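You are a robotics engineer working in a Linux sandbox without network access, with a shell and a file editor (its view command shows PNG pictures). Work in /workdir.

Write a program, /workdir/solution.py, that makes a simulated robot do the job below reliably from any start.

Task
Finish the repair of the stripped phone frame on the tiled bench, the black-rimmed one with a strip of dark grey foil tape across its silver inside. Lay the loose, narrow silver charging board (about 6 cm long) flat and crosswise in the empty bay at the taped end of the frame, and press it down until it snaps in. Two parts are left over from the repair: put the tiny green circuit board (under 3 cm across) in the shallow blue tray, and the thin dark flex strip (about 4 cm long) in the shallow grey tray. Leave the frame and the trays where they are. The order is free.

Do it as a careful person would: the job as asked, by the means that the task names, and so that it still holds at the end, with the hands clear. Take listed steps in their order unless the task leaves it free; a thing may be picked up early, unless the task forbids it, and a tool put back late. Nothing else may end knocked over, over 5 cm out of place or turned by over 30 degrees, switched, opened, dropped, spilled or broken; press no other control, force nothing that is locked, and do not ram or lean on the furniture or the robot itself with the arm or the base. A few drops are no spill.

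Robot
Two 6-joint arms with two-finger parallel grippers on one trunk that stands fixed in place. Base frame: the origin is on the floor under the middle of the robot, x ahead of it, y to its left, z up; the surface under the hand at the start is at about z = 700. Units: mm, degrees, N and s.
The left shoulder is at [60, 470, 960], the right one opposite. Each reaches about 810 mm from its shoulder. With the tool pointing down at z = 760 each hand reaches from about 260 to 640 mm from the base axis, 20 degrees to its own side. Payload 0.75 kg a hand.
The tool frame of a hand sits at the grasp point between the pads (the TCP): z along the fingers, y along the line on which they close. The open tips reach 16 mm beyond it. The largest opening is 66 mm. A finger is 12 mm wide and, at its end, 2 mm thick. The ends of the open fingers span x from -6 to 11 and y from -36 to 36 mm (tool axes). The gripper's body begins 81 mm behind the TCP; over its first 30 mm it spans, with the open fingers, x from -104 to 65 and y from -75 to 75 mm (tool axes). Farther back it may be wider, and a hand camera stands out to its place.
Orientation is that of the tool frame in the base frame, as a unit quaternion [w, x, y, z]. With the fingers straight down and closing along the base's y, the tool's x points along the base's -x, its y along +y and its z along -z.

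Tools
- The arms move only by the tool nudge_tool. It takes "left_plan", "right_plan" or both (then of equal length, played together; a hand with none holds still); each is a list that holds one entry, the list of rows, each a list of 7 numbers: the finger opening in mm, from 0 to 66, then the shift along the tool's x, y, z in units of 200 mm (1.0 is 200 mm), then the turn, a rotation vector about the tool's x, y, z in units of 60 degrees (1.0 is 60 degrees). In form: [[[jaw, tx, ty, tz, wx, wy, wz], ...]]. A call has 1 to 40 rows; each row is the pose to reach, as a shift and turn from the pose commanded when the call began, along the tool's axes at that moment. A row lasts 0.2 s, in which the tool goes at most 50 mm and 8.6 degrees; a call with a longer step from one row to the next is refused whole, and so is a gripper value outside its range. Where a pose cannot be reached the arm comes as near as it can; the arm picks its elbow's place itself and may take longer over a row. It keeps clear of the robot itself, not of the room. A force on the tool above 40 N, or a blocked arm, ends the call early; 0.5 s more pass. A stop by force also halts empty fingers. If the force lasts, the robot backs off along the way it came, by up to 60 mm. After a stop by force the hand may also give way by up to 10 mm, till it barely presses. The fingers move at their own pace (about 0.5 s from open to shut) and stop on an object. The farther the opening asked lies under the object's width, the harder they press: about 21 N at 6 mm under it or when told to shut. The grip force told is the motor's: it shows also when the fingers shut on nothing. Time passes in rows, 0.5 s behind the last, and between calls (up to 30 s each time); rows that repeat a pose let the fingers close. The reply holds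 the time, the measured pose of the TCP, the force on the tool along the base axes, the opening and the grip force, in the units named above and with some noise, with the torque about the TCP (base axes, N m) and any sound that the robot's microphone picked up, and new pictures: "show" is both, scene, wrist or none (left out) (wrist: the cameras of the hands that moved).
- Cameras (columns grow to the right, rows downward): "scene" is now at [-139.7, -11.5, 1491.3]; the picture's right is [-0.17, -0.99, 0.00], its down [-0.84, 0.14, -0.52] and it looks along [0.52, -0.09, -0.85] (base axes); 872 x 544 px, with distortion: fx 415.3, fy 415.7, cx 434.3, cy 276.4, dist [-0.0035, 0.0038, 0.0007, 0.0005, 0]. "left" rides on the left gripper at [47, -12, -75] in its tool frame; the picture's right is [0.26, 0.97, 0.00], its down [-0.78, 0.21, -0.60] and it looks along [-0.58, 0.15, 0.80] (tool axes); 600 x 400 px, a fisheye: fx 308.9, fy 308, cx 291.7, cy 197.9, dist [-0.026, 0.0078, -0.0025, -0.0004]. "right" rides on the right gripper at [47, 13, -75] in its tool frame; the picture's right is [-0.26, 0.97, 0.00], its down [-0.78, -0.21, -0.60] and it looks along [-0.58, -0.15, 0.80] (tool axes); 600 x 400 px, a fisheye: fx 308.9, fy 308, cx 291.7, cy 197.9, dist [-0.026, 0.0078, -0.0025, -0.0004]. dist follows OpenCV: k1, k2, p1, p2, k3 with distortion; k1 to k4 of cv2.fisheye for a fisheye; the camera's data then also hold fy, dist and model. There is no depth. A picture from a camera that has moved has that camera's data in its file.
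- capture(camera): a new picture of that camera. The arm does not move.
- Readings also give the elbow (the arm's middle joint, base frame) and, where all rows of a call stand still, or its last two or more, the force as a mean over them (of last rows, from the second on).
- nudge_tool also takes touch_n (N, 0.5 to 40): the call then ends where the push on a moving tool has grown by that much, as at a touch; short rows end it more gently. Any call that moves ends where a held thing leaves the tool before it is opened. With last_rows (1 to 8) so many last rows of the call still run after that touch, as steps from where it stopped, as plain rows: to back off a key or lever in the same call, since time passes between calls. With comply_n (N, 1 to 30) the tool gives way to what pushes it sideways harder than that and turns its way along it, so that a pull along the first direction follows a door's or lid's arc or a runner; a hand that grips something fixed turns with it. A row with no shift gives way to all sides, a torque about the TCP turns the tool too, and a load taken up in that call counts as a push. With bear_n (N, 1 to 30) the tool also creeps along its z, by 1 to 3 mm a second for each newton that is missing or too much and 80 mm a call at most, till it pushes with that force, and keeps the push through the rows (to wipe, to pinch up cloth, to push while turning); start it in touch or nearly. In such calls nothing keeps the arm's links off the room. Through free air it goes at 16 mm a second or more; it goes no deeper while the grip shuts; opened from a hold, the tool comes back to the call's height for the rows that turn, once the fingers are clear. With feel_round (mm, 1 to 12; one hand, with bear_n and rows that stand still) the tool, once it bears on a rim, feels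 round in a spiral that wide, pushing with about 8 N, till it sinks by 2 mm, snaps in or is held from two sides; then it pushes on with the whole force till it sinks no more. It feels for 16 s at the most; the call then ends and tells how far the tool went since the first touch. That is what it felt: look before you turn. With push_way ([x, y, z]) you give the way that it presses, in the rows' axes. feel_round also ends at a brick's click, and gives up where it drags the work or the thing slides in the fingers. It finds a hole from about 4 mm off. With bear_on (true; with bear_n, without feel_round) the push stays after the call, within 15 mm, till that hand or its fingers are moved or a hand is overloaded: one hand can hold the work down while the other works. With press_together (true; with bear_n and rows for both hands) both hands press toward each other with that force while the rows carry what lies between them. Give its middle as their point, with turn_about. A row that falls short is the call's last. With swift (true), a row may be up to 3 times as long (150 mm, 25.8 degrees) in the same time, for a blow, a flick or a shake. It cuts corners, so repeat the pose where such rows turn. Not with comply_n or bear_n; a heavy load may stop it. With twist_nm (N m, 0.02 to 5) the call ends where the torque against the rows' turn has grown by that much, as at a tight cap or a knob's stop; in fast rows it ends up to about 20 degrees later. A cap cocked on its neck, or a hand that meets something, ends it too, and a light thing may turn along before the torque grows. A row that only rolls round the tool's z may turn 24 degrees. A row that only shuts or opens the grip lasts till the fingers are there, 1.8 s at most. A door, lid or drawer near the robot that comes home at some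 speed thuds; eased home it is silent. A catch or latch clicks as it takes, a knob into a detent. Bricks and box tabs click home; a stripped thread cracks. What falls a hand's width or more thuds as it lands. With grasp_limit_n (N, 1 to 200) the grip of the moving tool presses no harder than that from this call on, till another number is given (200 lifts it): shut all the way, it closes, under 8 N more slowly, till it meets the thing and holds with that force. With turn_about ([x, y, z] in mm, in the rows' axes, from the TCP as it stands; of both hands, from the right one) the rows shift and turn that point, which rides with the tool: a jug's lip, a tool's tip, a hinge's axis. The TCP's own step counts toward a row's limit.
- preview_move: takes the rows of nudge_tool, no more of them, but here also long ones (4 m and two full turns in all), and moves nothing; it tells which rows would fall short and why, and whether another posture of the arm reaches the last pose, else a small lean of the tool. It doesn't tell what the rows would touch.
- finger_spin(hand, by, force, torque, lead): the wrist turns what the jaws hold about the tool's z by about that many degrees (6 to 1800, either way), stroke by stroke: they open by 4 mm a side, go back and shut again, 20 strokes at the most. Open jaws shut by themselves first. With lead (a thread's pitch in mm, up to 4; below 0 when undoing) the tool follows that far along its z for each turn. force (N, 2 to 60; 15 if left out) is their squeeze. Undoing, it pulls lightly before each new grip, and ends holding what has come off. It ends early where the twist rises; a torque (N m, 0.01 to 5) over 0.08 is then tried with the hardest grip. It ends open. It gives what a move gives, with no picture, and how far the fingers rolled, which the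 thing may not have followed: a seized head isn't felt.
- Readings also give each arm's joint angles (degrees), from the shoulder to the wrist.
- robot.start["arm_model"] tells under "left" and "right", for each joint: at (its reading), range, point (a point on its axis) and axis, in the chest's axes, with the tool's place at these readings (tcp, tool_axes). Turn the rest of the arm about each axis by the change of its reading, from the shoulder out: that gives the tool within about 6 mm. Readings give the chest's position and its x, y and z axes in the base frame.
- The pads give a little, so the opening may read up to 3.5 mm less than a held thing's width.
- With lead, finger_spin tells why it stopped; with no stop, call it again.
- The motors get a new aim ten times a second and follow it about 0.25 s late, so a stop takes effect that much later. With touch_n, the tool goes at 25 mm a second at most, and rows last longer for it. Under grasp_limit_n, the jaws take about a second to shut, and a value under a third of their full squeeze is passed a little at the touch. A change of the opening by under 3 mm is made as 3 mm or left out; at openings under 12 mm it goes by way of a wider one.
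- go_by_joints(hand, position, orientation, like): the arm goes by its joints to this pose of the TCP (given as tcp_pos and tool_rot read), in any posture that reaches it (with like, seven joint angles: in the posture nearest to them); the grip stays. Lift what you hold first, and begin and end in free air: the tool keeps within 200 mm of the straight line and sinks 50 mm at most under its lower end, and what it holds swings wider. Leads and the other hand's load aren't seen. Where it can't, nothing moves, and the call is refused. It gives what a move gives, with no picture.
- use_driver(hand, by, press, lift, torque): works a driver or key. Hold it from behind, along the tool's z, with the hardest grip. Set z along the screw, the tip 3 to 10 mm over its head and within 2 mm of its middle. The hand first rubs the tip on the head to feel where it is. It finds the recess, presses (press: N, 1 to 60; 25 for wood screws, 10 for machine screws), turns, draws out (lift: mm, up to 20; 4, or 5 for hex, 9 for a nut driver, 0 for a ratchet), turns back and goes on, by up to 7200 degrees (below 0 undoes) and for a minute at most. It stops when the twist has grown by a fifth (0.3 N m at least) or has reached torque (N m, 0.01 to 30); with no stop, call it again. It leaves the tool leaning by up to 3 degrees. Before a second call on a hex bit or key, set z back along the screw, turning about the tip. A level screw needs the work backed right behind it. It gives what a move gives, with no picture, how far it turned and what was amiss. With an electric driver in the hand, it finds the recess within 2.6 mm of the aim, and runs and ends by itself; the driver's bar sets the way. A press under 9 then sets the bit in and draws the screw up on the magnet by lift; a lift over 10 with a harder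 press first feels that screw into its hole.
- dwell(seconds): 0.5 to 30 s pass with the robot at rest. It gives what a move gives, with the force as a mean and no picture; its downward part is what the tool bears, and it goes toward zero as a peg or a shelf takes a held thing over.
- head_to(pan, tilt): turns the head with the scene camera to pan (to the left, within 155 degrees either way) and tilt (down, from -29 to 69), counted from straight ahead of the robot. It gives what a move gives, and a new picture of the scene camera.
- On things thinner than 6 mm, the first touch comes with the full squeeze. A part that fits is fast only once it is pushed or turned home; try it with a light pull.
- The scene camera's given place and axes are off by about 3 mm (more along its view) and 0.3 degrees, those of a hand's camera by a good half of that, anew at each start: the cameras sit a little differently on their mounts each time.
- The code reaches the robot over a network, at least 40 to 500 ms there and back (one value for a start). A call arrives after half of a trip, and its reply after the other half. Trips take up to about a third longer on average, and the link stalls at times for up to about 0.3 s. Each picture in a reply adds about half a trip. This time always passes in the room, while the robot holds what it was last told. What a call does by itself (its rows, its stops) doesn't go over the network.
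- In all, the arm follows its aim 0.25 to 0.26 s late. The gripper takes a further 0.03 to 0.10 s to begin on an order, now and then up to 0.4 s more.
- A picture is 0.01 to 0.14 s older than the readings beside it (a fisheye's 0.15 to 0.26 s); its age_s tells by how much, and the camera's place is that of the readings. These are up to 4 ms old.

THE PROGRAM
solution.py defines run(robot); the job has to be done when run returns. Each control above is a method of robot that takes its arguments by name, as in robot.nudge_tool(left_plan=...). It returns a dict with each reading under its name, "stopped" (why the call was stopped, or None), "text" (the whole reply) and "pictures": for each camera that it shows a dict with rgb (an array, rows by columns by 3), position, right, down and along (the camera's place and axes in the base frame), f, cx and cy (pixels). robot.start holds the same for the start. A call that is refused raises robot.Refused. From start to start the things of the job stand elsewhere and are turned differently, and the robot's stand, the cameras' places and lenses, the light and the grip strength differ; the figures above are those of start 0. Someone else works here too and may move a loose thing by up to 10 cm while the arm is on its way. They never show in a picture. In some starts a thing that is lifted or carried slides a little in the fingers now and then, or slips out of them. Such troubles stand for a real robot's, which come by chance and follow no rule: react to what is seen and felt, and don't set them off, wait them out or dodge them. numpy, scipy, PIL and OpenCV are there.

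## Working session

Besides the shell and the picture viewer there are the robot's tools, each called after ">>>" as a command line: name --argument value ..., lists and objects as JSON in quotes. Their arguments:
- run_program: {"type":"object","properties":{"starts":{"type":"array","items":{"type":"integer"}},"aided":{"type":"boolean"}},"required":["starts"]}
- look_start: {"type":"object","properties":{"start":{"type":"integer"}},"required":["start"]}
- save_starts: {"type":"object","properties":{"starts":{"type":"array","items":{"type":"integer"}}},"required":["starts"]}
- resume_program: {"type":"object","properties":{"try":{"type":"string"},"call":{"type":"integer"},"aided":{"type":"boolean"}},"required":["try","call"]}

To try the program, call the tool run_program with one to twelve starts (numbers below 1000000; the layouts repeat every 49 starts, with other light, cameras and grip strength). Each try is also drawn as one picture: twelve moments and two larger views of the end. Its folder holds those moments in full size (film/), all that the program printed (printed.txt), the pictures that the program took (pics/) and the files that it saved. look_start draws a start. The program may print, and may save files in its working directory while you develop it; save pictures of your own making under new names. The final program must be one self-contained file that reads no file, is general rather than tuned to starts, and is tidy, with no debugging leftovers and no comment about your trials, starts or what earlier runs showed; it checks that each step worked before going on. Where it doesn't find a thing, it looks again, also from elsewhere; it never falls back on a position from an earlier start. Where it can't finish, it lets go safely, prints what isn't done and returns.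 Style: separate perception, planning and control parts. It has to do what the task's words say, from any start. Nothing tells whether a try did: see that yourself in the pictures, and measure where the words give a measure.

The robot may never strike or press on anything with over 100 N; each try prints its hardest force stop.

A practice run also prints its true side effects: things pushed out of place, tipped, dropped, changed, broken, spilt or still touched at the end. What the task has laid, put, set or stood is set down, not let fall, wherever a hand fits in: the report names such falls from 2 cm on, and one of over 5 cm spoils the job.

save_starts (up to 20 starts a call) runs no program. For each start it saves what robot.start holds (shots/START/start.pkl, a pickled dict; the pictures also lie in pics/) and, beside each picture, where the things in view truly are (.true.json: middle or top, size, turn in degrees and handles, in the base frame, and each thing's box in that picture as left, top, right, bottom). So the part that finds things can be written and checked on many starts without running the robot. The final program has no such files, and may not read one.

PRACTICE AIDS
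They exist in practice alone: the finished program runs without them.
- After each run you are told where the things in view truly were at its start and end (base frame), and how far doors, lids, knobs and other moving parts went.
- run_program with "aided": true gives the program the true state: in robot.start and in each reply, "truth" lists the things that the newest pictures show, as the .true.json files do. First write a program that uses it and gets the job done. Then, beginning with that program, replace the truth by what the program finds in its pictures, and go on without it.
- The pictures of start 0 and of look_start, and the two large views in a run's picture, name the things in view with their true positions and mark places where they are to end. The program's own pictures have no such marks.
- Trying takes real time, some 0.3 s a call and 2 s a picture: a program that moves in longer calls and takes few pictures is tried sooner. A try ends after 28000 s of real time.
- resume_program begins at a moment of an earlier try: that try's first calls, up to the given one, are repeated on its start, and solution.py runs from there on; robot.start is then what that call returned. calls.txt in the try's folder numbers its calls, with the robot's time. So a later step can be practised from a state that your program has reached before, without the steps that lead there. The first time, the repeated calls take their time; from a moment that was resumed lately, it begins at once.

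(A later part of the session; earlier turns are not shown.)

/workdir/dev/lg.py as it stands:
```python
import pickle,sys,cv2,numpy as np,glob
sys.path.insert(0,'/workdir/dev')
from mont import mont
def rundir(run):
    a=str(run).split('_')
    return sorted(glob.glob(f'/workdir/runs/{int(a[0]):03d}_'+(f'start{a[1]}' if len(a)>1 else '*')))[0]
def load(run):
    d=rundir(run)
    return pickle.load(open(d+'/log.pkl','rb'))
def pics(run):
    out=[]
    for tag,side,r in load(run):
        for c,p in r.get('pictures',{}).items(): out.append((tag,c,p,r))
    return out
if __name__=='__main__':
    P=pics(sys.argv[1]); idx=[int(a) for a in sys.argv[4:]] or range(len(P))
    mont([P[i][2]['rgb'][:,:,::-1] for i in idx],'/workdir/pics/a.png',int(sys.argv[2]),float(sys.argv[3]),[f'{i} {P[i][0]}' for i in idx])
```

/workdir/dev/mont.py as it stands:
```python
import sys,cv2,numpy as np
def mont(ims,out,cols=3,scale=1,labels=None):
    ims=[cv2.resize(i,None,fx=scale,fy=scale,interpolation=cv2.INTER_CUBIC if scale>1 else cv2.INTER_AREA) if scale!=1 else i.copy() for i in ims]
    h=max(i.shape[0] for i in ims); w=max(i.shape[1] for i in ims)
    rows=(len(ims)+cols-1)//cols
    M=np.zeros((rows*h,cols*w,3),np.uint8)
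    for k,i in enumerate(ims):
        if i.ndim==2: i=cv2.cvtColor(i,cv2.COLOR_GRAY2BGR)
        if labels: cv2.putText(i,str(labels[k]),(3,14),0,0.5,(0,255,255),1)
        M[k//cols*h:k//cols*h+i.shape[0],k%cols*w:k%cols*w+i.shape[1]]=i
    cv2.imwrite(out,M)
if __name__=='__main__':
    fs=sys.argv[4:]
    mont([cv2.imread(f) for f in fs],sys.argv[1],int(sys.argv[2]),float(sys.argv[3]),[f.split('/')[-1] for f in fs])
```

```bash
cd /workdir; cat src/f_control.py
```

```text
# ------------------------------------------------------------------ control

BASE, SHOULDER, WRIST = 0, 1, (3, 4, 5)   # which of the moving joints


class Arm:
    """One arm, moved so that it ends where it is meant to in spite of its soft, sticky joints.

    Each joint only follows once its aim leads by LAG. A move adds that lead in the direction of
    travel and takes it away again at the end, so that the arm rests without creeping.
    """

    GIVE = np.array([0.28, 0.38, 0.24, 1.0, 0.5, 1.5])      # degrees per N m

    def __init__(self, robot, side):
        self.robot, self.side = robot, side
        self.chain, self.eye = Chain(side, robot.start), HandEye(side, robot.start)
        self.jaw, self.snaps = 66.0, 0
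        self.read(robot.start)
        self.aim = self.joints.copy()

    def read(self, reply):
        self.reply = reply
        tcp, self.read_rot = tool_reading(reply, self.side)
        self.read_tip = tcp + self.read_rot @ TIP
        told = np.array(reply[self.side + "_joint angles"])[Chain.MOVING]
        exact = self.chain.inverse(self.read_tip, self.read_rot, told)
        self.joints = told if exact is None else exact
        self.gap, self.squeeze = reply[self.side + "_finger_gap"], reply[self.side + "_finger_force"]
        self.snaps += "snap" in str(reply.get("heard"))
        self.force = np.array(reply.get(self.side + "_mean force") or reply[self.side + "_force"], float)

    @property
    def tip(self):
        return self.eye.true_pose(self.read_tip, self.read_rot)[0]

    @property
    def rot(self):
        return self.eye.true_pose(self.read_tip, self.read_rot)[1]

    def engage(self):
        """Command the pose that the arm stands in, so that the aims from here on are known exactly."""
        self.aim = self.joints.copy()
        tip, rot, _ = self.chain.forward(self.aim)
        x, y, z, w = Rotation.from_matrix(rot).as_quat().tolist()
        self.read(self.robot.go_by_joints(hand=self.side, position=(tip - rot @ TIP).tolist(), orientation=[w, x, y, z],
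                                          like=list(self.reply[self.side + "_joint angles"])))

    def play(self, aims, show=False, **options):
        """Send one row for each set of joint aims, and more rows between those that lie far apart."""
        steps = zip([self.aim, *aims], aims)
        aims = [aim for old, new in steps for aim in np.linspace(old, new, 1 + self.chain.rows(old, new))[1:]]
        while aims:
            tip, rot, _ = self.chain.forward(self.aim)
            rows = []
            for aim in aims[:40]:
                to_tip, to_rot, _ = self.chain.forward(aim)
                shift, spin = rot.T @ (to_tip - to_rot @ TIP - tip + rot @ TIP), turn_vector(rot.T @ to_rot)
                if np.linalg.norm(spin) > 160:
                    break
                rows.append([float(self.jaw), *(shift / 200).tolist(), *(spin / 60).tolist()])
            self.aim, aims = aims[len(rows) - 1], aims[len(rows):]
            if show and not aims:
                options["show"] = "wrist"
            self.read(self.robot.nudge_tool(**{self.side + "_plan": [rows]}, **options))
            stop = self.reply["stopped"]
            if stop:
                self.engage()
                raise Trouble(f"the {self.side} arm was stopped: {stop}")

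    def route(self, tip, rot, pace):
        return self.chain.straight(self.joints, *self.eye.read_pose(tip, rot), pace)

    def leads(self, way):
        """The aims that take the joints along a way, the lead first."""
        steps = np.diff(way, axis=0)
        sense = np.clip(steps * len(steps) / 0.06, -1, 1)
        aims = []
        for joints, share in zip(way, [0.8 * sense[0], *sense]):
            sag, lag = self.chain.softness(joints)
            aims.append(joints - sag + share * lag)
        return aims

    def resting(self, joints):
        return joints - self.chain.softness(joints)[0]

    def move(self, tip, rot, pace=16.0):
        """Go straight to a pose, pace mm in each row, and rest there."""
        way = self.route(tip, rot, pace)
        aims = self.leads(way)
        self.play(aims + [aims[-1]] * 3 + [self.resting(way[-1])])
        trace("move", self.side, tip, "miss", self.tip - tip)

    def miss(self, tip, rot):
        return np.r_[tip - self.tip, turn_vector(rot @ self.rot.T)]

    def is_at(self, tip, rot, within, height):
        """Whether the hand misses a pose by less than so many mm sideways and degrees, and less than height upward."""
        miss = np.abs(self.miss(tip, rot))
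        return np.hypot(*miss[:2]) < within and miss[2] < height and (miss[3:] < within + np.array([0.8, 0.8, 0.2])).all()

    def leading(self, step, share=1.0):
        """The aims that make the joints take a small step."""
        sag, lag = self.chain.softness(self.joints + step)
        return self.joints + step - sag + share * lag * np.clip(step / 0.06, -1, 1)

    def settle(self, tip, rot, within, height):
        """Edge toward a nearby pose till the hand is there, making up for what each step falls short."""
        share, last, extra = np.full(6, 0.75), np.zeros(6), np.zeros(6)
        for attempt in range(8):
            if self.is_at(tip, rot, within, height):
                break
            step = self.chain.step(self.joints, self.miss(tip, rot), range(6))
            stuck, goal = np.abs(step) > 0.6 * np.abs(last), self.joints + step
            share, last = np.where(step * last > 0, np.minimum(share + 0.1 * stuck, 1.2), 0.75), step
            self.play([self.leading(step, share) + extra] * 6 + [self.resting(goal) + extra / 2])
            extra = (0.6 * extra + 0.5 * (goal - self.joints)) * np.isin(range(6), (BASE, *WRIST))
        trace("settled", attempt, self.miss(tip, rot))

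    def lower(self, tip, rot):
        """Let the hand down toward a pose in short steps, the wrist keeping it in line, till something bears it."""
        top, stalls = self.tip[2], 0
        for count in range(12):
            miss, height = self.miss(tip, rot), self.tip[2]
            if miss[2] > -0.5 or stalls == 2:
                break
            step = self.chain.step(self.joints, np.r_[miss[:2], max(miss[2], -1.4), miss[3:]], (SHOULDER, *WRIST))
            aim = self.leading(step, 0.85)
            if count:
                aim[SHOULDER] = self.aim[SHOULDER] + step[SHOULDER]
            self.play([aim] * 3)
            stalls = stalls + 1 if top - 1 > self.tip[2] > height - 0.3 else 0
            trace("lower", self.miss(tip, rot))

    def pushing(self, joints, force):
        """The aims with which the arm pushes straight down with so many N."""
        torques = np.degrees(self.chain.forward(joints)[2][:3].T @ (-force * UP)) / 1000
        return self.resting(joints) + self.GIVE * torques

    def touch_down(self, tip, rot, pace=2.0):
        """Go slowly to a pose just under a surface, and lean on it lightly."""
        way = self.route(tip, rot, pace)
        aims = self.leads(way)
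        self.play(aims + [aims[-1]] * 2 + [self.pushing(way[-1], 2.5)] * 3)

    def slide(self, tip, rot, force):
        """Move over the surface under the fingertips while bearing on it, and creep on till friction lets them arrive."""
        goal, ahead = np.r_[tip[:2], self.tip[2] - 1.5], tip[:2] - self.tip[:2]
        way = self.route(goal, rot, 3.0)
        sense = np.clip((way[-1] - way[0]) / 0.2, -1, 1)
        aims = [self.pushing(joints, force) + sense * self.chain.softness(joints)[1] for joints in way]
        self.play([self.pushing(self.joints, force)] * 2 + aims + [aims[-1]] * 2)
        for _ in range(10):
            miss = tip[:2] - self.tip[:2]
            trace("creep", miss, self.tip[2])
            if np.linalg.norm(ahead) < 1.5 or miss @ ahead < 0.5 * np.linalg.norm(ahead):
                break
            step = np.r_[miss * min(0.85, 6.0 / np.linalg.norm(miss)), np.zeros(4)]
            self.play([self.aim + np.linalg.solve(self.chain.forward(self.joints)[2], step)] * 3)
        self.play([self.pushing(self.joints, force / 2)] * 2)

    def twist(self, angle):
        """Turn the upright hand with its last joint alone, while the fingertips bear lightly on the bench."""
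        roll = np.eye(6)[5] * np.sign(self.chain.links(self.joints)[0][5] @ UP)
        aim = self.pushing(self.joints, 2.5)
        self.play([aim + roll * part for part in np.linspace(0.0, angle, 2 + int(abs(angle) / 5))] + [aim + roll * angle])

    def press(self, limit):
        """Push straight down on what the fingertips touch, ever harder till it snaps or limit is read, and ease off."""
        joints, snaps, force = self.joints, self.snaps, 3.0
        while self.snaps == snaps and self.force[2] < limit - 2 and force < limit + 8:
            more = min(7.0, 0.8 * (limit - self.force[2]))
            self.play([self.pushing(joints, force + more * share) for share in (0.35, 0.7, 1.0, 1.0, 1.0)])
            force += more
            trace("press", force, self.force, self.tip[2], tr(self))
        self.play([self.pushing(self.joints, part) for part in [*np.arange(force - 6, 3.0, -6.0), 2.5, 2.5]])

    def grip(self, jaw):
        self.jaw = jaw
        self.play([self.aim] * 4)

    def pinch(self, width, squeeze):
        """Close on a low thing in two stages, bearing down so that the fingertips stay at its foot."""
        for jaw in (width + 3.3, max(0.0, width - squeeze)):
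            self.play([self.pushing(self.joints, 7.0)] * 3)
            trace("pinch", self.tip[2])
            self.grip(jaw)
        self.play([self.pushing(self.joints, 2.5)] * 2)

    def rise(self, height, pace=4.0):
        self.move(self.tip + height * UP, self.rot, pace)

    def look(self):
        self.play([self.aim], show=True)
        return self.eye.picture(self.reply)
```

```bash
cd /workdir; cat src/g_job.py
```

```text
# ------------------------------------------------------------------ the job

SIDES = {"left": 1, "right": -1}
WIDE = 66.0
ATTEMPTS = 8   # at each of the three parts
SHOVES = 14    # to get a thin part over the bench's edge
SEATED = 0.9   # the most by which an end of the charging board may be felt to stand over its seat
FLAT = 1.2     # the most by which its middle may be seen to


class Job:
    """The steps of the repair, each checked by what the cameras and the fingers tell."""

    def __init__(self, robot):
        self.robot, self.world = robot, World()
        self.arms = {side: Arm(robot, side) for side in SIDES}
        self.chains = {side: arm.chain for side, arm in self.arms.items()}
        self.carried = None   # the hold on the part in hand, and a safe place to lay it down
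        for arm in self.arms.values():
            arm.engage()

    # ---- getting about

    def travel(self, arm, tip, rot):
        """Go to a pose over whatever lies between, and no higher than need be with a part in hand."""
        points, pace, ignore = hand_points(max(arm.jaw, arm.gap)), 20.0, ()
        height = 14 if np.linalg.norm(tip - arm.tip) < 80 else 70
        if self.carried and self.carried[0].side == arm.side:
            hold, source = self.carried
            at, facing = hold.pose(source)
            load = (source.shape.corners() @ yawed(source.yaw).T + source.origin - at) @ facing
            points, height, pace, ignore = np.vstack([points, load]), min(height, 22), 10.0, (source.shape.thing,)
        for corner, facing in plan_travel(self.world, arm.chain, arm.joints, tip, rot, height, points, ignore):
            if not arm.is_at(corner, facing, 4.0, 4.0):
                arm.move(corner, facing, pace if np.linalg.norm(corner - arm.tip) > 40 else 7.0)

    def hover(self, arm, tip, rot):
        """Go to a pose, open the fingers as wide as there is room for, and take a picture."""
        rooms = {jaw: self.world.room(tip + hand_points(jaw) @ rot.T) for jaw in (WIDE, 45.0, 30.0, 15.0)}
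        jaw = next(jaw for jaw, room in rooms.items() if room >= min(6.0, rooms[15.0]))
        arm.jaw = min(arm.jaw, jaw)
        self.travel(arm, tip, rot)
        arm.jaw = jaw
        return arm.look()

    def park(self, arm):
        """Take a hand out of the other one's way and out of the head camera's view."""
        spot = np.array([380.0, SIDES[arm.side] * 260.0, BENCH_Z + 340])
        if np.linalg.norm(arm.tip - spot) > 30:
            if arm.tip[2] < BENCH_Z + 160:
                arm.move(np.r_[arm.tip[:2], BENCH_Z + 170], arm.rot, 20.0)
            arm.move(spot, hand_rotation(0), 30.0)

    def take_turn(self, side):
        for other in self.arms.values():
            if other.side != side:
                self.park(other)
        return self.arms[side]

    # ---- finding things

    def overview(self, pan=0.0):
        """Look over the bench with the head camera; give each thing's likely places."""
        for arm in self.arms.values():
            self.park(arm)
        picture = Picture(self.robot.head_to(pan=pan, tilt=54.0)["pictures"]["scene"])
        self.world.cans = find_cans(picture) or self.world.cans
        likely = survey(picture)
        for shape, places in likely.items():
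            if places and (shape in LARGE or shape not in self.world.places):
                self.world.note(places[0])
        return likely

    def locate(self, arm, picture, known, radius, ground=BENCH):
        """Where a hand's picture shows a thing near a known place, or None. It may jut over the bench's edge."""
        def possible(place):
            turned = abs(wrap(place.yaw - known.yaw)) > 60
            return self.world.is_free(place) and not (known is self.world.places.get(FRAME) and turned)

        place = arm.eye.locate(picture, known, radius, possible, ground)
        if place is None and self.world.edge is not None and known.x < self.world.edge + 25:
            place = arm.eye.locate(picture.inside(self.world.edge), known, radius, possible, ground)
        return place

    def see(self, arm, shape, radius, picture=None, ground=BENCH):
        """Find a thing again in the hand's picture, within radius of where it was."""
        picture, known = picture or arm.look(), self.world.places[shape]
        if shape is BOARD and known.z > BENCH_Z and self.world.on_frame(known):
            self.see(arm, FRAME, 25, picture)
            place = arm.eye.locate_on_frame(picture, known.origin, min(radius, 40))
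        else:
            place = self.locate(arm, picture, known, radius, ground)
        if place is None:
            raise Lost(shape)
        self.world.note(place)
        trace("saw", place, terr(arm, place))
        return place

    def hints(self, shape):
        """Where to look for a lost thing: where it was, where the head camera suggests, then everywhere."""
        if shape in self.world.places:
            yield self.world.places[shape]
        for pan in (0.0, 20.0):
            yield from self.overview(pan)[shape][:2]
        for y, x in product((-320, -160, 0, 160, 320), (300, 480)):
            yield Place(shape, x, y, 0.0)

    def search(self, hint, heights):
        """Look around a hint with a hand's camera: on the frame, the bench and in the trays. None if nothing shows."""
        arm, places = self.take_turn("left" if hint.y > 0 else "right"), self.world.places
        picture = self.hover(arm, *plan_view(self.world, arm.chain, hint.origin, heights))
        near = [shape for shape in LARGE if hint.shape not in LARGE and shape in places and places[shape].clearance(hint.origin) < 60]
        for z, ground in [(BENCH_Z, BENCH)] + [(BENCH_Z + TRAY_FLOOR, tray.paint[-1][1]) for tray in near if tray in TRAYS]:
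            if place := self.locate(arm, picture, replace(hint, z=z), 130, ground):
                return place
        if hint.shape is BOARD and FRAME in near and (frame := self.locate(arm, picture, places[FRAME], 60)):
            self.world.note(frame)
            return arm.eye.locate_on_frame(picture, frame.origin, 90)
        return None

    def find(self, shape):
        """Search for a thing until a hand's camera shows it, and a small one again from close by."""
        for hint in self.hints(shape):
            place = self.search(hint, (90, 170))
            if place and shape not in LARGE:
                place = self.search(place, (45, 90, 170))
            if place:
                self.world.note(place)
                trace("found", place, [terr(arm, place) for arm in self.arms.values()])
                return
        raise Trouble(f"the {shape.name} is nowhere to be seen")

    def find_edge(self, side):
        """Look for the bench's front edge with a hand's camera, unless it is known."""
        for y in (180.0, 260.0, 100.0):
            if self.world.edge is None:
                arm = self.take_turn(side)
                picture = self.hover(arm, np.array([285.0, SIDES[side] * y, BENCH_Z + 90]), hand_rotation(0.0, -35.0))
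                nearest = min([self.world.places[shape].x - 40 for shape in LARGE if shape in self.world.places] + [400.0])
                self.world.edge = arm.eye.bench_edge(picture, 170.0, nearest)
        if self.world.edge is None:
            raise Trouble("the bench's front edge is nowhere to be seen")

    # ---- taking and setting down

    def approach(self, part, goals, ignore):
        """Bring the best hand over a part; give its hold, the goal, and whether that is only a stop on the way."""
        for _ in range(4):
            planned = self.world.places[part]
            cost, hold, goal = plan_transfer(self.world, self.chains, planned, goals, ignore)
            relay = False
            if cost > 2 * RELAY_COST:
                self.find_edge(plan_side(self.chains, planned))
                stops = relay_goals(self.world, self.chains, part, goals, ignore)
                detour = plan_transfer(self.world, self.chains, planned, stops, ignore)
                if relay := detour[0] + RELAY_COST < cost:
                    cost, hold, goal = detour
            if hold is None:
                raise Trouble(f"neither hand can take the {part.name} to its place")
            trace("PLAN", cost, relay, hold, goal)
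            arm = self.take_turn(hold.side)
            tip, rot = hold.pose(planned)
            place = self.see(arm, part, 130, self.hover(arm, tip + 40 * UP, rot))
            if distance(place, planned) < 25 and abs(wrap(place.yaw - planned.yaw)) < 15:
                return hold, goal, relay
        raise Trouble(f"the {part.name} does not stay in its place")

    def close_in(self, part, hold):
        """From above a part, bring the open fingers down around it by sight."""
        arm = self.arms[hold.side]
        arm.jaw = hold.jaw
        tip, rot = hold.pose(self.world.places[part])
        arm.move(tip + 6 * UP, rot, 4.0)
        for _ in range(4):
            with suppress(Lost):   # from so near the fingers may hide it
                tip, rot = hold.pose(self.see(arm, part, 6))
            if arm.is_at(tip + 5 * UP, rot, 0.9, 2.5):
                break
            arm.settle(tip + 5 * UP, rot, 0.6, 2.0)
        arm.touch_down(tip - 1.5 * UP, rot)
        trace("down", arm.tip - tip, turn_vector(arm.rot @ rot.T), arm.force)

    def holding(self):
        hold = self.carried[0]
        arm = self.arms[hold.side]
        return arm.squeeze > 2.5 and max(arm.jaw + 0.3, hold.grip.width - 3.5) < arm.gap < hold.grip.width + 3

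    def check_grip(self):
        arm = self.arms[self.carried[0].side]
        trace("grip", arm.gap, arm.squeeze, tinfo(arm, self.carried[1].shape))
        if not self.holding():
            raise Trouble(f"the fingers do not hold the {self.carried[1].shape.name}")

    def pick(self, part, goals, ignore=()):
        """Pinch a part where it lies, with a hold that suits one of the goals; by way of a stop on the bench if need be."""
        for _ in range(3):
            hold, goal, relay = self.approach(part, goals, ignore)
            arm, (tip, rot) = self.arms[hold.side], hold.pose(self.world.places[part])
            self.see(arm, part, 12, self.hover(arm, tip + 16 * UP, rot))
            self.close_in(part, hold)
            self.carried = (hold, self.world.places[part])
            arm.pinch(hold.grip.width, 6.0 if part is BOARD else 3.0)
            self.check_grip()
            arm.rise(12.0, 3.0)
            self.check_grip()
            if not relay:
                return goal
            self.set_down(goal)
        raise Trouble(f"neither hand can take the {part.name} to its place")

    def set_down(self, goal):
        """Lay the part in hand down at goal and let go."""
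        hold = self.carried[0]
        arm, (tip, rot) = self.arms[hold.side], hold.pose(goal)
        self.travel(arm, tip + 14 * UP, rot)
        self.check_grip()
        arm.touch_down(tip - 5.5 * UP, rot, 3.0)
        trace("set down", arm.tip - tip, arm.force, tinfo(arm, goal.shape))
        arm.rise(2.0, 1.0)   # so that the opening fingers do not drag a tray along
        self.world.note(goal)
        self.let_go()

    def let_go(self, rise=30.0):
        hold, self.carried = self.carried[0], None
        arm = self.arms[hold.side]
        arm.play([arm.resting(arm.joints)] * 2)
        arm.grip(hold.jaw)
        arm.rise(rise, 5.0)

    # ---- the left-over parts

    def inspect_near_edge(self, planner, part, expected):
        """See the edge and a part near it in one picture. Where it is expected, the part may be too much in the shade."""
        arm = self.take_turn(planner.side)
        planner.choose_lean(arm.eye.read_pose)
        picture = self.hover(arm, *planner.view(self.world.places[part]))
        for first in (True, False):
            edge = arm.eye.bench_edge(picture, self.world.edge - 22, self.world.edge + 22)
            if edge is None:
                self.world.edge = None
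                raise Trouble("the bench's front edge is not where it was")
            self.world.edge = edge
            if first:
                try:
                    self.see(arm, part, 12, picture.inside(edge))
                except Lost:
                    trace("UNSEEN", tinfo(arm, part))
                    if not expected:
                        raise
        trace("EDGE", self.world.edge, "lean", planner.lean, "inside", self.world.places[part].x - self.world.edge, tinfo(arm, part))

    def shove(self, part, shove, look):
        """Turn a part between loose fingers or drag it under shut ones; with look, see it again just before."""
        hold, goal = shove.hold, shove.goal
        arm, place = self.take_turn(hold.side), self.world.places[part]
        trace("SHOVE", hold, goal)
        if look:
            tip, rot = hold.pose(place)
            seen = self.see(arm, part, 20, self.hover(arm, tip + 14 * UP, rot))
            if seen.shape is not place.shape or distance(seen, place) > 8 or abs(wrap(seen.yaw - place.yaw)) > 12:
                return
            place = seen
        tip, rot = hold.pose(place)
        arm.jaw = hold.jaw if shove.gap else 0.0
        arm.move(tip + 6 * UP, rot, 4.0)
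        arm.settle(tip + 5 * UP, rot, 0.7, 2.0)
        arm.touch_down(tip - 2 * UP, rot)
        trace("down", arm.tip - tip, turn_vector(arm.rot @ rot.T), arm.force)
        if shove.gap:
            arm.grip(shove.gap)
            arm.twist(shove.sweep)
            arm.grip(hold.jaw)
        else:
            start = arm.tip
            arm.slide(start + goal.origin - place.origin, rot, 4.0)
            goal = Place(place.shape, *(place.origin + arm.tip - start)[:2], place.yaw)
            trace("touch z", arm.tip[2] - tip[2])
            arm.eye.correct(2, np.clip(tip[2] - arm.tip[2], -3.0, 3.0), 0.3)
        self.world.note(goal)
        arm.rise(14.0)
        trace("shoved", goal, terr(arm, goal))

    def work_to_edge(self, planner, part):
        """Shove a thin part, looking after each shove, till it juts squarely over the bench's edge."""
        arm, place = self.take_turn(planner.side), self.world.places[part]
        planner.choose_lean(arm.eye.read_pose)
        self.see(arm, part, 130, self.hover(arm, np.r_[max(place.x, 265.0), place.y, BENCH_Z + 45], hand_rotation(0.0, -12.0)))
        outward = False
        for count in range(SHOVES):
            if planner.is_near(self.world.places[part]):
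                self.inspect_near_edge(planner, part, outward)
            elif count:
                self.see(arm, part, 25, self.hover(arm, arm.tip, arm.rot))
            place = self.world.places[part]
            if place.shape not in OVERHANGS:
                raise Trouble(f"the {part.name} stands on its edge")
            shove = planner.next_step(place, count < 5)
            if shove is None:
                return
            arm, outward = self.arms[shove.hold.side], shove.goal.x < planner.waiting_x - 10
            self.shove(part, shove, not outward and place.x > self.world.edge + 25)
        raise Trouble(f"the {part.name} does not come to lie right at the bench's edge")

    def take_at_edge(self, planner, part):
        """Pinch the end of a part that juts over the edge, and bring it back over the bench."""
        place = self.world.places[part]
        hold = planner.bite(place)
        arm, (tip, rot) = self.arms[hold.side], hold.pose(place)
        arm.jaw = hold.jaw
        for spot in (tip - out * heading(0.0) for out in (0.0, 1.5, 3.0)):
            arm.move(spot + 8 * UP, rot, 4.0)
            arm.settle(spot + 7 * UP, rot, 0.7, 1.5)
            arm.move(spot + 0.3 * UP, rot, 1.5)
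            arm.settle(spot, rot, 0.9, 0.5)
            trace("BITE", arm.miss(spot, rot), arm.force, tinfo(arm, part))
            if arm.is_at(spot, rot, 2.5, 1.2):
                break
        else:
            raise Trouble("the fingers do not get down beside the bench's edge")
        self.carried = (replace(hold, grip=replace(hold.grip, z=0.0)), replace(place, x=max(planner.waiting_x, 265.0)))
        arm.grip(hold.grip.width - 3.0)
        self.check_grip()
        arm.rise(BITE + 4.0, 2.0)
        arm.move(hold.pose(self.carried[1])[0] + (BITE + 7.0) * UP, rot, 8.0)
        self.check_grip()

    def in_tray(self, part, tray):
        return self.world.places[tray].clearance(self.world.places[part].origin) < -12

    def sort(self, part, tray):
        """Put a left-over part in its tray."""
        if self.in_tray(part, tray):
            return
        place, goals = self.world.places[part], tray_goals(part, self.world.places[tray])
        if place.shape in OVERHANGS and place.z == BENCH_Z:
            planner = EdgePlanner(self.world, self.chains, plan_side(self.chains, self.world.places[tray]), tray)
            self.find_edge(planner.side)
            self.work_to_edge(planner, part)
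            self.take_at_edge(planner, part)
            goal = plan_goal(self.world, self.chains[planner.side], *self.carried, goals, (part,))[1]
            if goal is None:
                raise Trouble(f"the {tray.name} is out of reach")
        else:
            goal = self.pick(part, goals)
        arm = self.arms[self.carried[0].side]
        self.set_down(goal)
        self.see(arm, part, 40, self.hover(arm, arm.tip, arm.rot), tray.paint[-1][1])
        if not self.in_tray(part, tray):
            raise Trouble(f"the {part.name} is not in the {tray.name}")

    # ---- the charging board

    def sight_bay(self, arm, board, radius):
        """See the board in the hand and the frame in one picture; give the place of the board's seat."""
        picture = arm.look()
        self.check_grip()
        if not board.follow(arm.eye, picture):
            raise Trouble("the charging board does not show in the hand")
        bay = bay_place(self.see(arm, FRAME, radius, picture))
        trace("over bay", bay.local(board.pose(arm.tip, arm.rot)[1]), wrap(yaw_of(board.pose(arm.tip, arm.rot)[0]) - bay.yaw), tr(arm))
        return bay

    def lay_board(self):
        """Take the charging board by its socket, set it on the catches by sight and push it in."""
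        bay = self.pick(BOARD, [(0.0, bay_place(self.world.places[FRAME]))], (FRAME,))
        hold, source = self.carried
        arm, board = self.arms[hold.side], BoardInHand(source, *hold.pose(source))
        board.follow(arm.eye, arm.look())
        self.travel(arm, *board.hand_pose(bay, 22.0))
        bay = self.sight_bay(arm, board, 110)
        for count in range(6):
            arm.move(*board.hand_pose(bay, 11.0), 4.0)
            bay = self.sight_bay(arm, board, 10)
            arm.settle(*board.hand_pose(bay, 10.0), 1.0, 2.2)
            arm.lower(*board.hand_pose(bay, 5.5))
            bay = self.sight_bay(arm, board, 10)
            along, across, _ = np.abs(bay.local(board.pose(arm.tip, arm.rot)[1]))
            if along < 1.2 and across < 1.5:
                break
            arm.rise(6.0, 2.0)
        try:
            arm.lower(*board.hand_pose(bay, 1.5))
            arm.press(24.0)
            trace("pressed", arm.miss(*board.hand_pose(bay, 0)), arm.force, tr(arm))
        finally:
            self.world.note(bay)
            self.let_go(16.0)
        self.see(arm, BOARD, 25, self.hover(arm, arm.tip, arm.rot))
        if not self.in_bay():
            raise Trouble("the charging board does not lie in the bay")

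    def in_bay(self, rise=np.inf):
        """Whether the charging board was last seen in the bay, no higher than rise over its seat."""
        bay, board = bay_place(self.world.places[FRAME]), self.world.places[BOARD]
        along, across, height = bay.local(board.origin)
        trace("inspect", bay.local(board.origin), wrap(board.yaw - bay.yaw))
        return abs(along) < 2.2 and abs(across) < 3.2 and height < rise and abs(wrap(board.yaw - bay.yaw)) < 7

    def snapped(self):
        return any(arm.snaps for arm in self.arms.values())

    def touch(self, arm, tip, rot):
        """Set the shut fingertips down on a point."""
        arm.jaw = 0.0
        arm.move(tip + 9 * UP, rot, 6.0)
        arm.settle(tip + 8 * UP, rot, 0.8, 2.0)
        arm.touch_down(tip - 3 * UP, rot, 2.5)

    def press_end(self, grips, force):
        """Press one end of the charging board under its catch; tell how high it then stands over its seat."""
        hold, beside = plan_press(self.world, self.chains, bay_place(self.world.places[FRAME]), grips,
                                  lambda side, tip, rot: self.arms[side].miss(tip, rot))
        arm = self.take_turn(hold.side)
        tip, rot = hold.pose(bay_place(self.world.places[FRAME]))
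        bay = bay_place(self.see(arm, FRAME, 25, self.hover(arm, tip + 16 * UP, rot)))
        self.touch(arm, *beside.pose(bay))
        floor = arm.miss(*beside.pose(bay))[2]
        arm.rise(12.0)
        self.touch(arm, *hold.pose(bay))
        trace("on end", hold, beside.grip.x, beside.grip.y, floor, floor - arm.miss(*hold.pose(bay))[2], arm.force, tr(arm))
        arm.press(force)
        height = floor - arm.miss(*hold.pose(bay))[2]
        trace("pressed end", height, arm.miss(*hold.pose(bay))[:2], arm.force, tr(arm))
        arm.rise(14.0)
        return height

    def fit_board(self, board, frame):
        """Lay the charging board in the bay and press it home. If it neither snaps nor sinks, lay it afresh."""
        for count in range(3):
            if not self.snapped() and (count or not self.in_bay()):
                self.lay_board()
            if self.snapped() and self.in_bay(FLAT):
                return
            high = BOARD_ENDS
            for force in (26.0, 32.0):
                high = [end for end in high if self.press_end(end, force) > SEATED and not self.snapped()]
            self.find(board)
            if self.in_bay() and (self.snapped() or not high):
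                return
        raise Trouble(f"the {board.name} does not snap into the {frame.name}")

    # ---- the whole

    def recover(self):
        """Lay down what is still in hand where it came from, and get the hands off the bench."""
        if self.carried and self.holding():
            self.set_down(self.carried[1])
        elif self.carried:
            hold, source = self.carried
            self.world.note(replace(source, x=self.arms[hold.side].tip[0], y=self.arms[hold.side].tip[1]))
            self.let_go()
        for arm in self.arms.values():
            if arm.tip[2] < BENCH_Z + 12:
                arm.rise(20.0)

    def carry_out(self, step, part, home):
        """Do a step, looking afresh and trying again where it fails; give what went wrong last, if it never worked."""
        lost = None
        for _ in range(ATTEMPTS):
            try:
                self.recover()
                if lost is None:
                    self.overview()
                    lost = [shape for shape in (home, part) if shape not in self.world.places]
                while lost:
                    self.find(lost[0])
                    del lost[0]
                step(part, home)
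                return None
            except Exception as trouble:
                trace("TROUBLE", repr(trouble) if isinstance(trouble, Trouble) else __import__("traceback").format_exc())
                reason = str(trouble)
                if lost == []:
                    lost = list(dict.fromkeys([getattr(trouble, "shape", part), part]))
        return reason

    def withdraw(self):
        """Let go of anything in hand, and take both hands away from the bench."""
        for _ in range(ATTEMPTS):
            with suppress(Trouble, self.robot.Refused):
                self.recover()
                for arm in self.arms.values():
                    self.park(arm)
                return
        print("Not done: the hands are not clear of the bench.")


def work(robot):
    job = Job(robot)
    for step, part, home in ((job.fit_board, BOARD, FRAME), (job.sort, STRIP, GREY_TRAY), (job.sort, GREEN, BLUE_TRAY)):
        reason = job.carry_out(step, part, home)
        if reason is not None:
            print(f"Not done: putting the {part.name} in the {home.name} ({reason}).")
    job.withdraw()
```

```bash
cd /workdir; cat dev/dbg.py dev/t15.py dev/rp.py dev/say.sh
```

```text
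import pickle as _pk
np.set_printoptions(precision=2, suppress=True, linewidth=200)
LOG=[]
def trace(*a):
    a=[round(float(x),2) if isinstance(x,(float,np.floating)) else (f'{x.shape.name}({x.x:.1f},{x.y:.1f},{x.yaw:.1f})' if isinstance(x,Place) else x) for x in a]
    print(f'[{len(LOG)}]',*a,file=open('say.txt','a'))
def truth(r,name):
    for t in r.get('truth',[]):
        if t['name']==name: return t
class Spy:
    def __init__(s,robot): s._r=robot; s.start=robot.start; s.Refused=robot.Refused; LOG.append(('start',None,robot.start))
    def __getattr__(s,n):
        f=getattr(s._r,n)
        def g(**kw):
            r=f(**kw); LOG.append((n,kw,r))
            if r.get('stopped'): trace('STOPPED',r['stopped'])
            extra=[l for l in r.get('text','').split('\n') if 'sound' in l or 'click' in l or 'heard' in l]
            if extra: trace('SOUND',extra)
            return r
        return g
def dump(): _pk.dump(LOG,open('log.pkl','wb'))
def tr(A):
    t=truth(A.reply,'charging board'); f=truth(A.reply,'stripped phone frame')
    c=[(x['name'][:4],x['now']) for x in A.reply.get('truth',[]) if 'catch' in x['name']]
    if not(t and f): return c
    d=(np.array(t['centre'])-f['centre'])@yawed(f['yaw'])
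    return f"T {d[0]+62.5:.1f} {d[1]:.1f} z{t['foot_top_z']} yaw{wrap(t['yaw']-f['yaw'],180)} tilt{t['tilt']} {c}"
TNAME={STRIP:'black flex strip',GREEN:'small circuit board',BOARD:'charging board',FRAME:'stripped phone frame',BLUE_TRAY:'blue board tray',GREY_TRAY:'grey scrap tray'}
YO={STRIP:-22,GREEN:-6,BOARD:90}
def tinfo(A,shape):
    t=truth(A.reply,TNAME[shape.thing])
    return '' if not t else f"T({t['centre'][0]},{t['centre'][1]},{t['centre'][2]},y{wrap(t['yaw']+YO.get(shape.thing,0)):.0f},t{t['tilt']})"
def terr(A,p):
    t=truth(A.reply,TNAME[p.shape.thing])
    if not t: return ''
    return f"err({p.x-t['centre'][0]:.1f},{p.y-t['centre'][1]:.1f},{wrap(p.yaw-t['yaw']-YO.get(p.shape.thing,0)):.0f})"+('' if p.shape is p.shape.thing else ' VARIANT')
# replay to a call and draw all frame fits
from rp import *
run,calls=sys.argv[1],[int(a) for a in sys.argv[2:]]
R=Fake(run); ims=[]
fit0=HandEye.fit; fits=[]
def f2(self,picture,guess,reaches,slack=(8.,8.,6.)):
    p,f=fit0(self,picture,guess,reaches,slack); fits.append((guess,p,f,reaches)); return p,f
HandEye.fit=f2
loc=HandEye.locate
def l2(self,picture,known,radius,free,ground=BENCH):
    fits.clear(); p=loc(self,picture,known,radius,free,ground)
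    if R.i+1 in calls:
        for g,q,f,re in fits: print(R.i+1,'from %.0f %.0f %.0f'%(g.x,g.y,g.yaw),re[:2],'-> %.1f %.1f %.1f'%(q.x,q.y,q.yaw),f.values[2:6],'seen %.2f m %.2f'%(f.seen,f.matched))
        g,q,f,_=max(fits,key=lambda o:o[2].matched*min(o[2].seen,.7))
        pic=copy(picture); pic.eye,pic.axes=self.camera_pose(pic,f.values[:6])
        im=draw(pic,q,s=3); ims.append(im)
        if R.i+1==calls[-1]: raise End()
    return p
HandEye.locate=l2
try:
    S._m.work(R)
except End as e: print('end',e)
cv2.imwrite('/tmp/a.png',np.vstack([im[:420,350:1300] for im in ims]))
# replay a logged run through the current sources (only valid while the calls stay the same)
from S import *
import S
class End(BaseException): pass
class Fake:
    class Refused(Exception): pass
    def __init__(s,run): s.L=load(run); s.start=s.L[0][2]; s.i=0
    def __getattr__(s,n):
        def g(**kw):
            s.i+=1
            if s.i>=len(s.L) or s.L[s.i][0]!=n: raise End(s.i,n)
            return s.L[s.i][2]
        return g
for n in ('tr','tinfo','terr'): setattr(S._m,n,lambda *a:'')
if __name__=='__main__':
    R=Fake(sys.argv[1]); keep=HandEye.keep
    def k2(self,picture,fit):
        keep(self,picture,fit)
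        print(R.i+1,self.side,'err',self.error,'sd',np.sqrt(np.diag(self.covariance))[2:],'m %.2f'%fit.matched,end=' ')
        self.last=picture
        print()
    HandEye.keep=k2
    loc=HandEye.locate
    def l2(self,picture,known,radius,free,ground=BENCH):
        p=loc(self,picture,known,radius,free,ground)
        if p is not None and len(p.shape.spots):
            C=self.covariance; self.covariance=np.diag(np.square([1,1,8,8,8,1.])); q,f=self.fit(picture,p,(3,2,1.5,1.5)); self.covariance=C
            print('      free',p.shape.name[:6],f.values[2:5],'sd',np.sqrt(np.diag(f.covariance))[2:5],'m %.2f'%f.matched)
        return p
    HandEye.locate=l2
    try:
        job=Job(R); job.overview(); job.carry_out(job.fit_board,BOARD,FRAME)
    except End as e: print('end',e)
#!/bin/sh
# say.sh RUN_START [grep -v pattern]
d=$(python3 -c "import glob;a='$1'.split('_');print(sorted(glob.glob(f'/workdir/runs/{int(a[0]):03d}_'+(f'start{a[1]}' if len(a)>1 else '*')))[0])")
grep -v "${2:-survey\|likeness\|\] move\|locate\|settled\|creep\|\] edge\|\] down}" $d/say.txt | sed -e 's/np.float64(\([^)]*\))/\1/g' -e 's/\([0-9]\.[0-9]\)[0-9]\{3,\}/\1/g' -e "s/Hold(side='\(.\)[a-z]*', grip=Grip(x=[^,]*, y=[^,]*, z=[^,]*, yaw=\([^,]*\), width=\([^,]*\),[^)]*)/\1 g\2 w\3/" -e 's/  */ /g' | cut -c1-170
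```

```bash
cd /workdir/dev; cat S.py; python3 t15.py 41_14 25 102 | cut -c1-150; cd ..; dev/say.sh 41_14 | awk -F'[][]' '$2>=15 && $2<=110' | head -70
```

```text
# offline access to the sources
import sys,glob,pickle
sys.path.insert(0,'/workdir/dev')
import types
_m=types.ModuleType('sol'); sys.modules['sol']=_m
_src=''.join(open(f).read() for f in sorted(glob.glob('/workdir/src/[a-z]_*.py')))
exec(compile(_src,'/workdir/dev/_all.py','exec'),_m.__dict__); open('/workdir/dev/_all.py','w').write(_src)
_m.trace=lambda *a:None
from sol import *
from lg import load,rundir,pics
from mont import mont
np.set_printoptions(precision=2,suppress=True,linewidth=220)
def truth(r,name):
    for t in r.get('truth',[]):
        if t['name']==name: return t
def draw(pic,place,col=(0,0,255),im=None,s=1):
    if im is None: im=cv2.resize(pic.rgb[:,:,::-1],None,fx=s,fy=s,interpolation=cv2.INTER_CUBIC)
    pts,_=place.shape.edges(place.local(pic.eye))
    px=pic.pixels(pts@yawed(place.yaw).T+place.origin)
    for p,ok in zip(px,pic.shows(px)):
        cv2.circle(im,tuple((((p+0.5)*s-0.5)*16).astype(int)),12,col if ok else (128,128,128),-1,cv2.LINE_AA,4)
    return im
import json
TN={'black flex strip':STRIP,'small circuit board':GREEN,'charging board':BOARD,'stripped phone frame':FRAME,'blue board tray':BLUE_TRAY,'grey scrap tray':GREY_TRAY}
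YOFF={'black flex strip':-22,'small circuit board':-6,'charging board':90}
def shot(s):
    T={}
    for f in glob.glob(f'/workdir/shots/{s}/pics/*.true.json'):
        d=json.load(open(f)); d=d if isinstance(d,list) else d.get('things',d)
        for t in d: T[t['name']]=t
    return pickle.load(open(f'/workdir/shots/{s}/start.pkl','rb')),T
25 from 358 -39 191 (6, 4) -> 362.1 -40.7 195.4 [-2.77 -3.21 -1.68 -0.72] seen 0.60 m 0.31
25 from 360 -51 202 (6, 4) -> 356.8 -49.3 200.0 [-5.55 -2.05 -1.86  0.9 ] seen 0.53 m 0.22
25 from 358 -39 191 (9, 6) -> 357.7 -37.8 188.9 [-3.16 -2.96 -2.34  0.75] seen 0.58 m 0.14
25 from 360 -51 202 (9, 6) -> 355.2 -51.0 200.9 [-7.52 -3.39 -2.34  0.63] seen 0.49 m 0.17
25 from 358 -39 191 (12, 9) -> 355.3 -41.1 188.5 [-9.75 -3.93 -2.33  0.53] seen 0.58 m 0.14
25 from 360 -51 202 (12, 9) -> 357.4 -49.4 197.9 [-2.93 -2.84 -1.49  1.23] seen 0.53 m 0.42
102 from 352 -38 191 (6, 4) -> 352.9 -39.3 193.8 [-5.45 -2.86 -1.79 -0.37] seen 0.51 m 0.27
102 from 386 -32 191 (6, 4) -> 388.1 -30.4 192.3 [-6.03 -0.95 -1.52 -0.12] seen 0.44 m 0.29
102 from 354 -48 196 (6, 4) -> 357.8 -47.0 194.5 [-1.74 -2.43 -3.17  0.1 ] seen 0.57 m 0.26
102 from 352 -38 191 (9, 6) -> 354.2 -39.6 195.3 [-4.58 -2.47 -2.62 -0.53] seen 0.51 m 0.50
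102 from 386 -32 191 (9, 6) -> 390.5 -31.1 193.9 [-3.87 -2.86 -3.03 -0.29] seen 0.46 m 0.32
102 from 354 -48 196 (9, 6) -> 355.1 -47.5 195.3 [-5.73 -3.86 -3.1   0.06] seen 0.54 m 0.35
102 from 352 -38 191 (12, 9) -> 354.0 -39.8 195.4 [-4.79 -2.71 -2.33 -0.55] seen 0.51 m 0.47
102 from 386 -32 191 (12, 9) -> 393.7 -32.3 194.0 [ 0.13 -3.32 -2.44 -0.34] seen 0.43 m 0.43
102 from 354 -48 196 (12, 9) -> 352.2 -44.7 194.2 [-8.98 -1.75 -3.03  0.35] seen 0.51 m 0.36
end 
[16] pinch 702.48
[18] pinch 702.17
[20] grip 7.6 14.7 T(320.0,79.0,702.0,y0,t0)
[21] grip 7.6 14.2 T(321.0,78.0,714.0,y0,t0)
[22] track (array([ 0.28, 0.56, 0.52, -1.31, 0.84, 0.51]), 0.8, 0.7)
[25] grip 7.6 14.8 T(419.0,-28.0,730.0,y-65,t1)
[25] track (array([-0.11, 0.21, 0.02, -0.9 , -0.24, -0.6 ]), 0.8, 0.7)
[25] TROUBLE Lost('the phone frame is not where it was')
[28] grip 7.6 14.5 T(321.0,81.0,717.0,y0,t1)
[29] set down [ 0.93 2.8 -0.37] [-2.9 -4.98 4.02] T(321.0,83.0,702.0,y0,t0)
[36] found phone frame(353.8,-48.3,196.0) ['err(-0.2,2.7,-5)', 'err(-0.2,2.7,-5)']
[43] found charging board(326.2,95.5,6.9) ['err(5.2,12.5,6)', 'err(5.2,12.5,6)']
[43] inspect [-145.72 -49.46 -1.5 ] 80.92
[46] PLAN 10.47 False r g90.0 w8.2, flip=0.0, lean=25) charging board(413.9,-30.9,286.0)
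[51] saw charging board(322.6,85.4,356.4) err(1.6,2.4,-5)
[54] saw charging board(323.4,84.7,356.5) err(2.4,1.7,-5)
[56] saw charging board(323.3,84.5,356.5) err(2.3,1.5,-5)
[61] saw charging board(323.5,84.7,356.4) err(2.5,1.7,-5)
[63] pinch 704.93
[65] pinch 704.71
[67] grip 2.3 0.1 T(319.0,83.0,702.0,y-1,t0)
[67] TROUBLE Trouble('the fingers do not hold the charging board')
[78] found charging board(322.2,94.5,358.7) ['err(3.2,11.5,-0)', 'err(3.2,11.5,-0)']
[78] inspect [-145.89 -53.61 -1.5 ] 72.68
[78] PLAN 8.92 False r g90.0 w8.2, flip=0.0, lean=25) charging board(413.9,-30.9,286.0)
[84] saw charging board(320.4,85.6,354.9) err(1.4,2.6,-4)
[87] saw charging board(321.3,85.1,355.0) err(2.3,2.1,-4)
[89] saw charging board(321.5,84.9,355.1) err(2.5,1.9,-4)
[91] saw charging board(321.5,85.0,355.0) err(2.5,2.0,-4)
[93] pinch 702.91
[95] pinch 702.89
[97] grip 7.6 16.1 T(320.0,84.0,702.0,y-1,t0)
[98] grip 7.6 15.3 T(320.0,84.0,715.0,y-1,t0)
[99] track (array([ 0.24, 0.35, 0.23, -1.21, 0.29, 0.42]), 0.8, 0.6)
[102] grip 7.6 16.1 T(417.0,-31.0,732.0,y-70,t2)
[102] track (array([-0.07, 0.07, 0.06, -1.88, -0.24, -0.41]), 0.8, 0.6)
[102] TROUBLE Lost('the phone frame is not where it was')
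[105] grip 7.6 16.1 T(320.0,85.0,716.0,y0,t0)
[106] set down [ 1.54 2. -0.14] [5.8 8.98 4.5 ] T(320.0,86.0,702.0,y0,t0)
```

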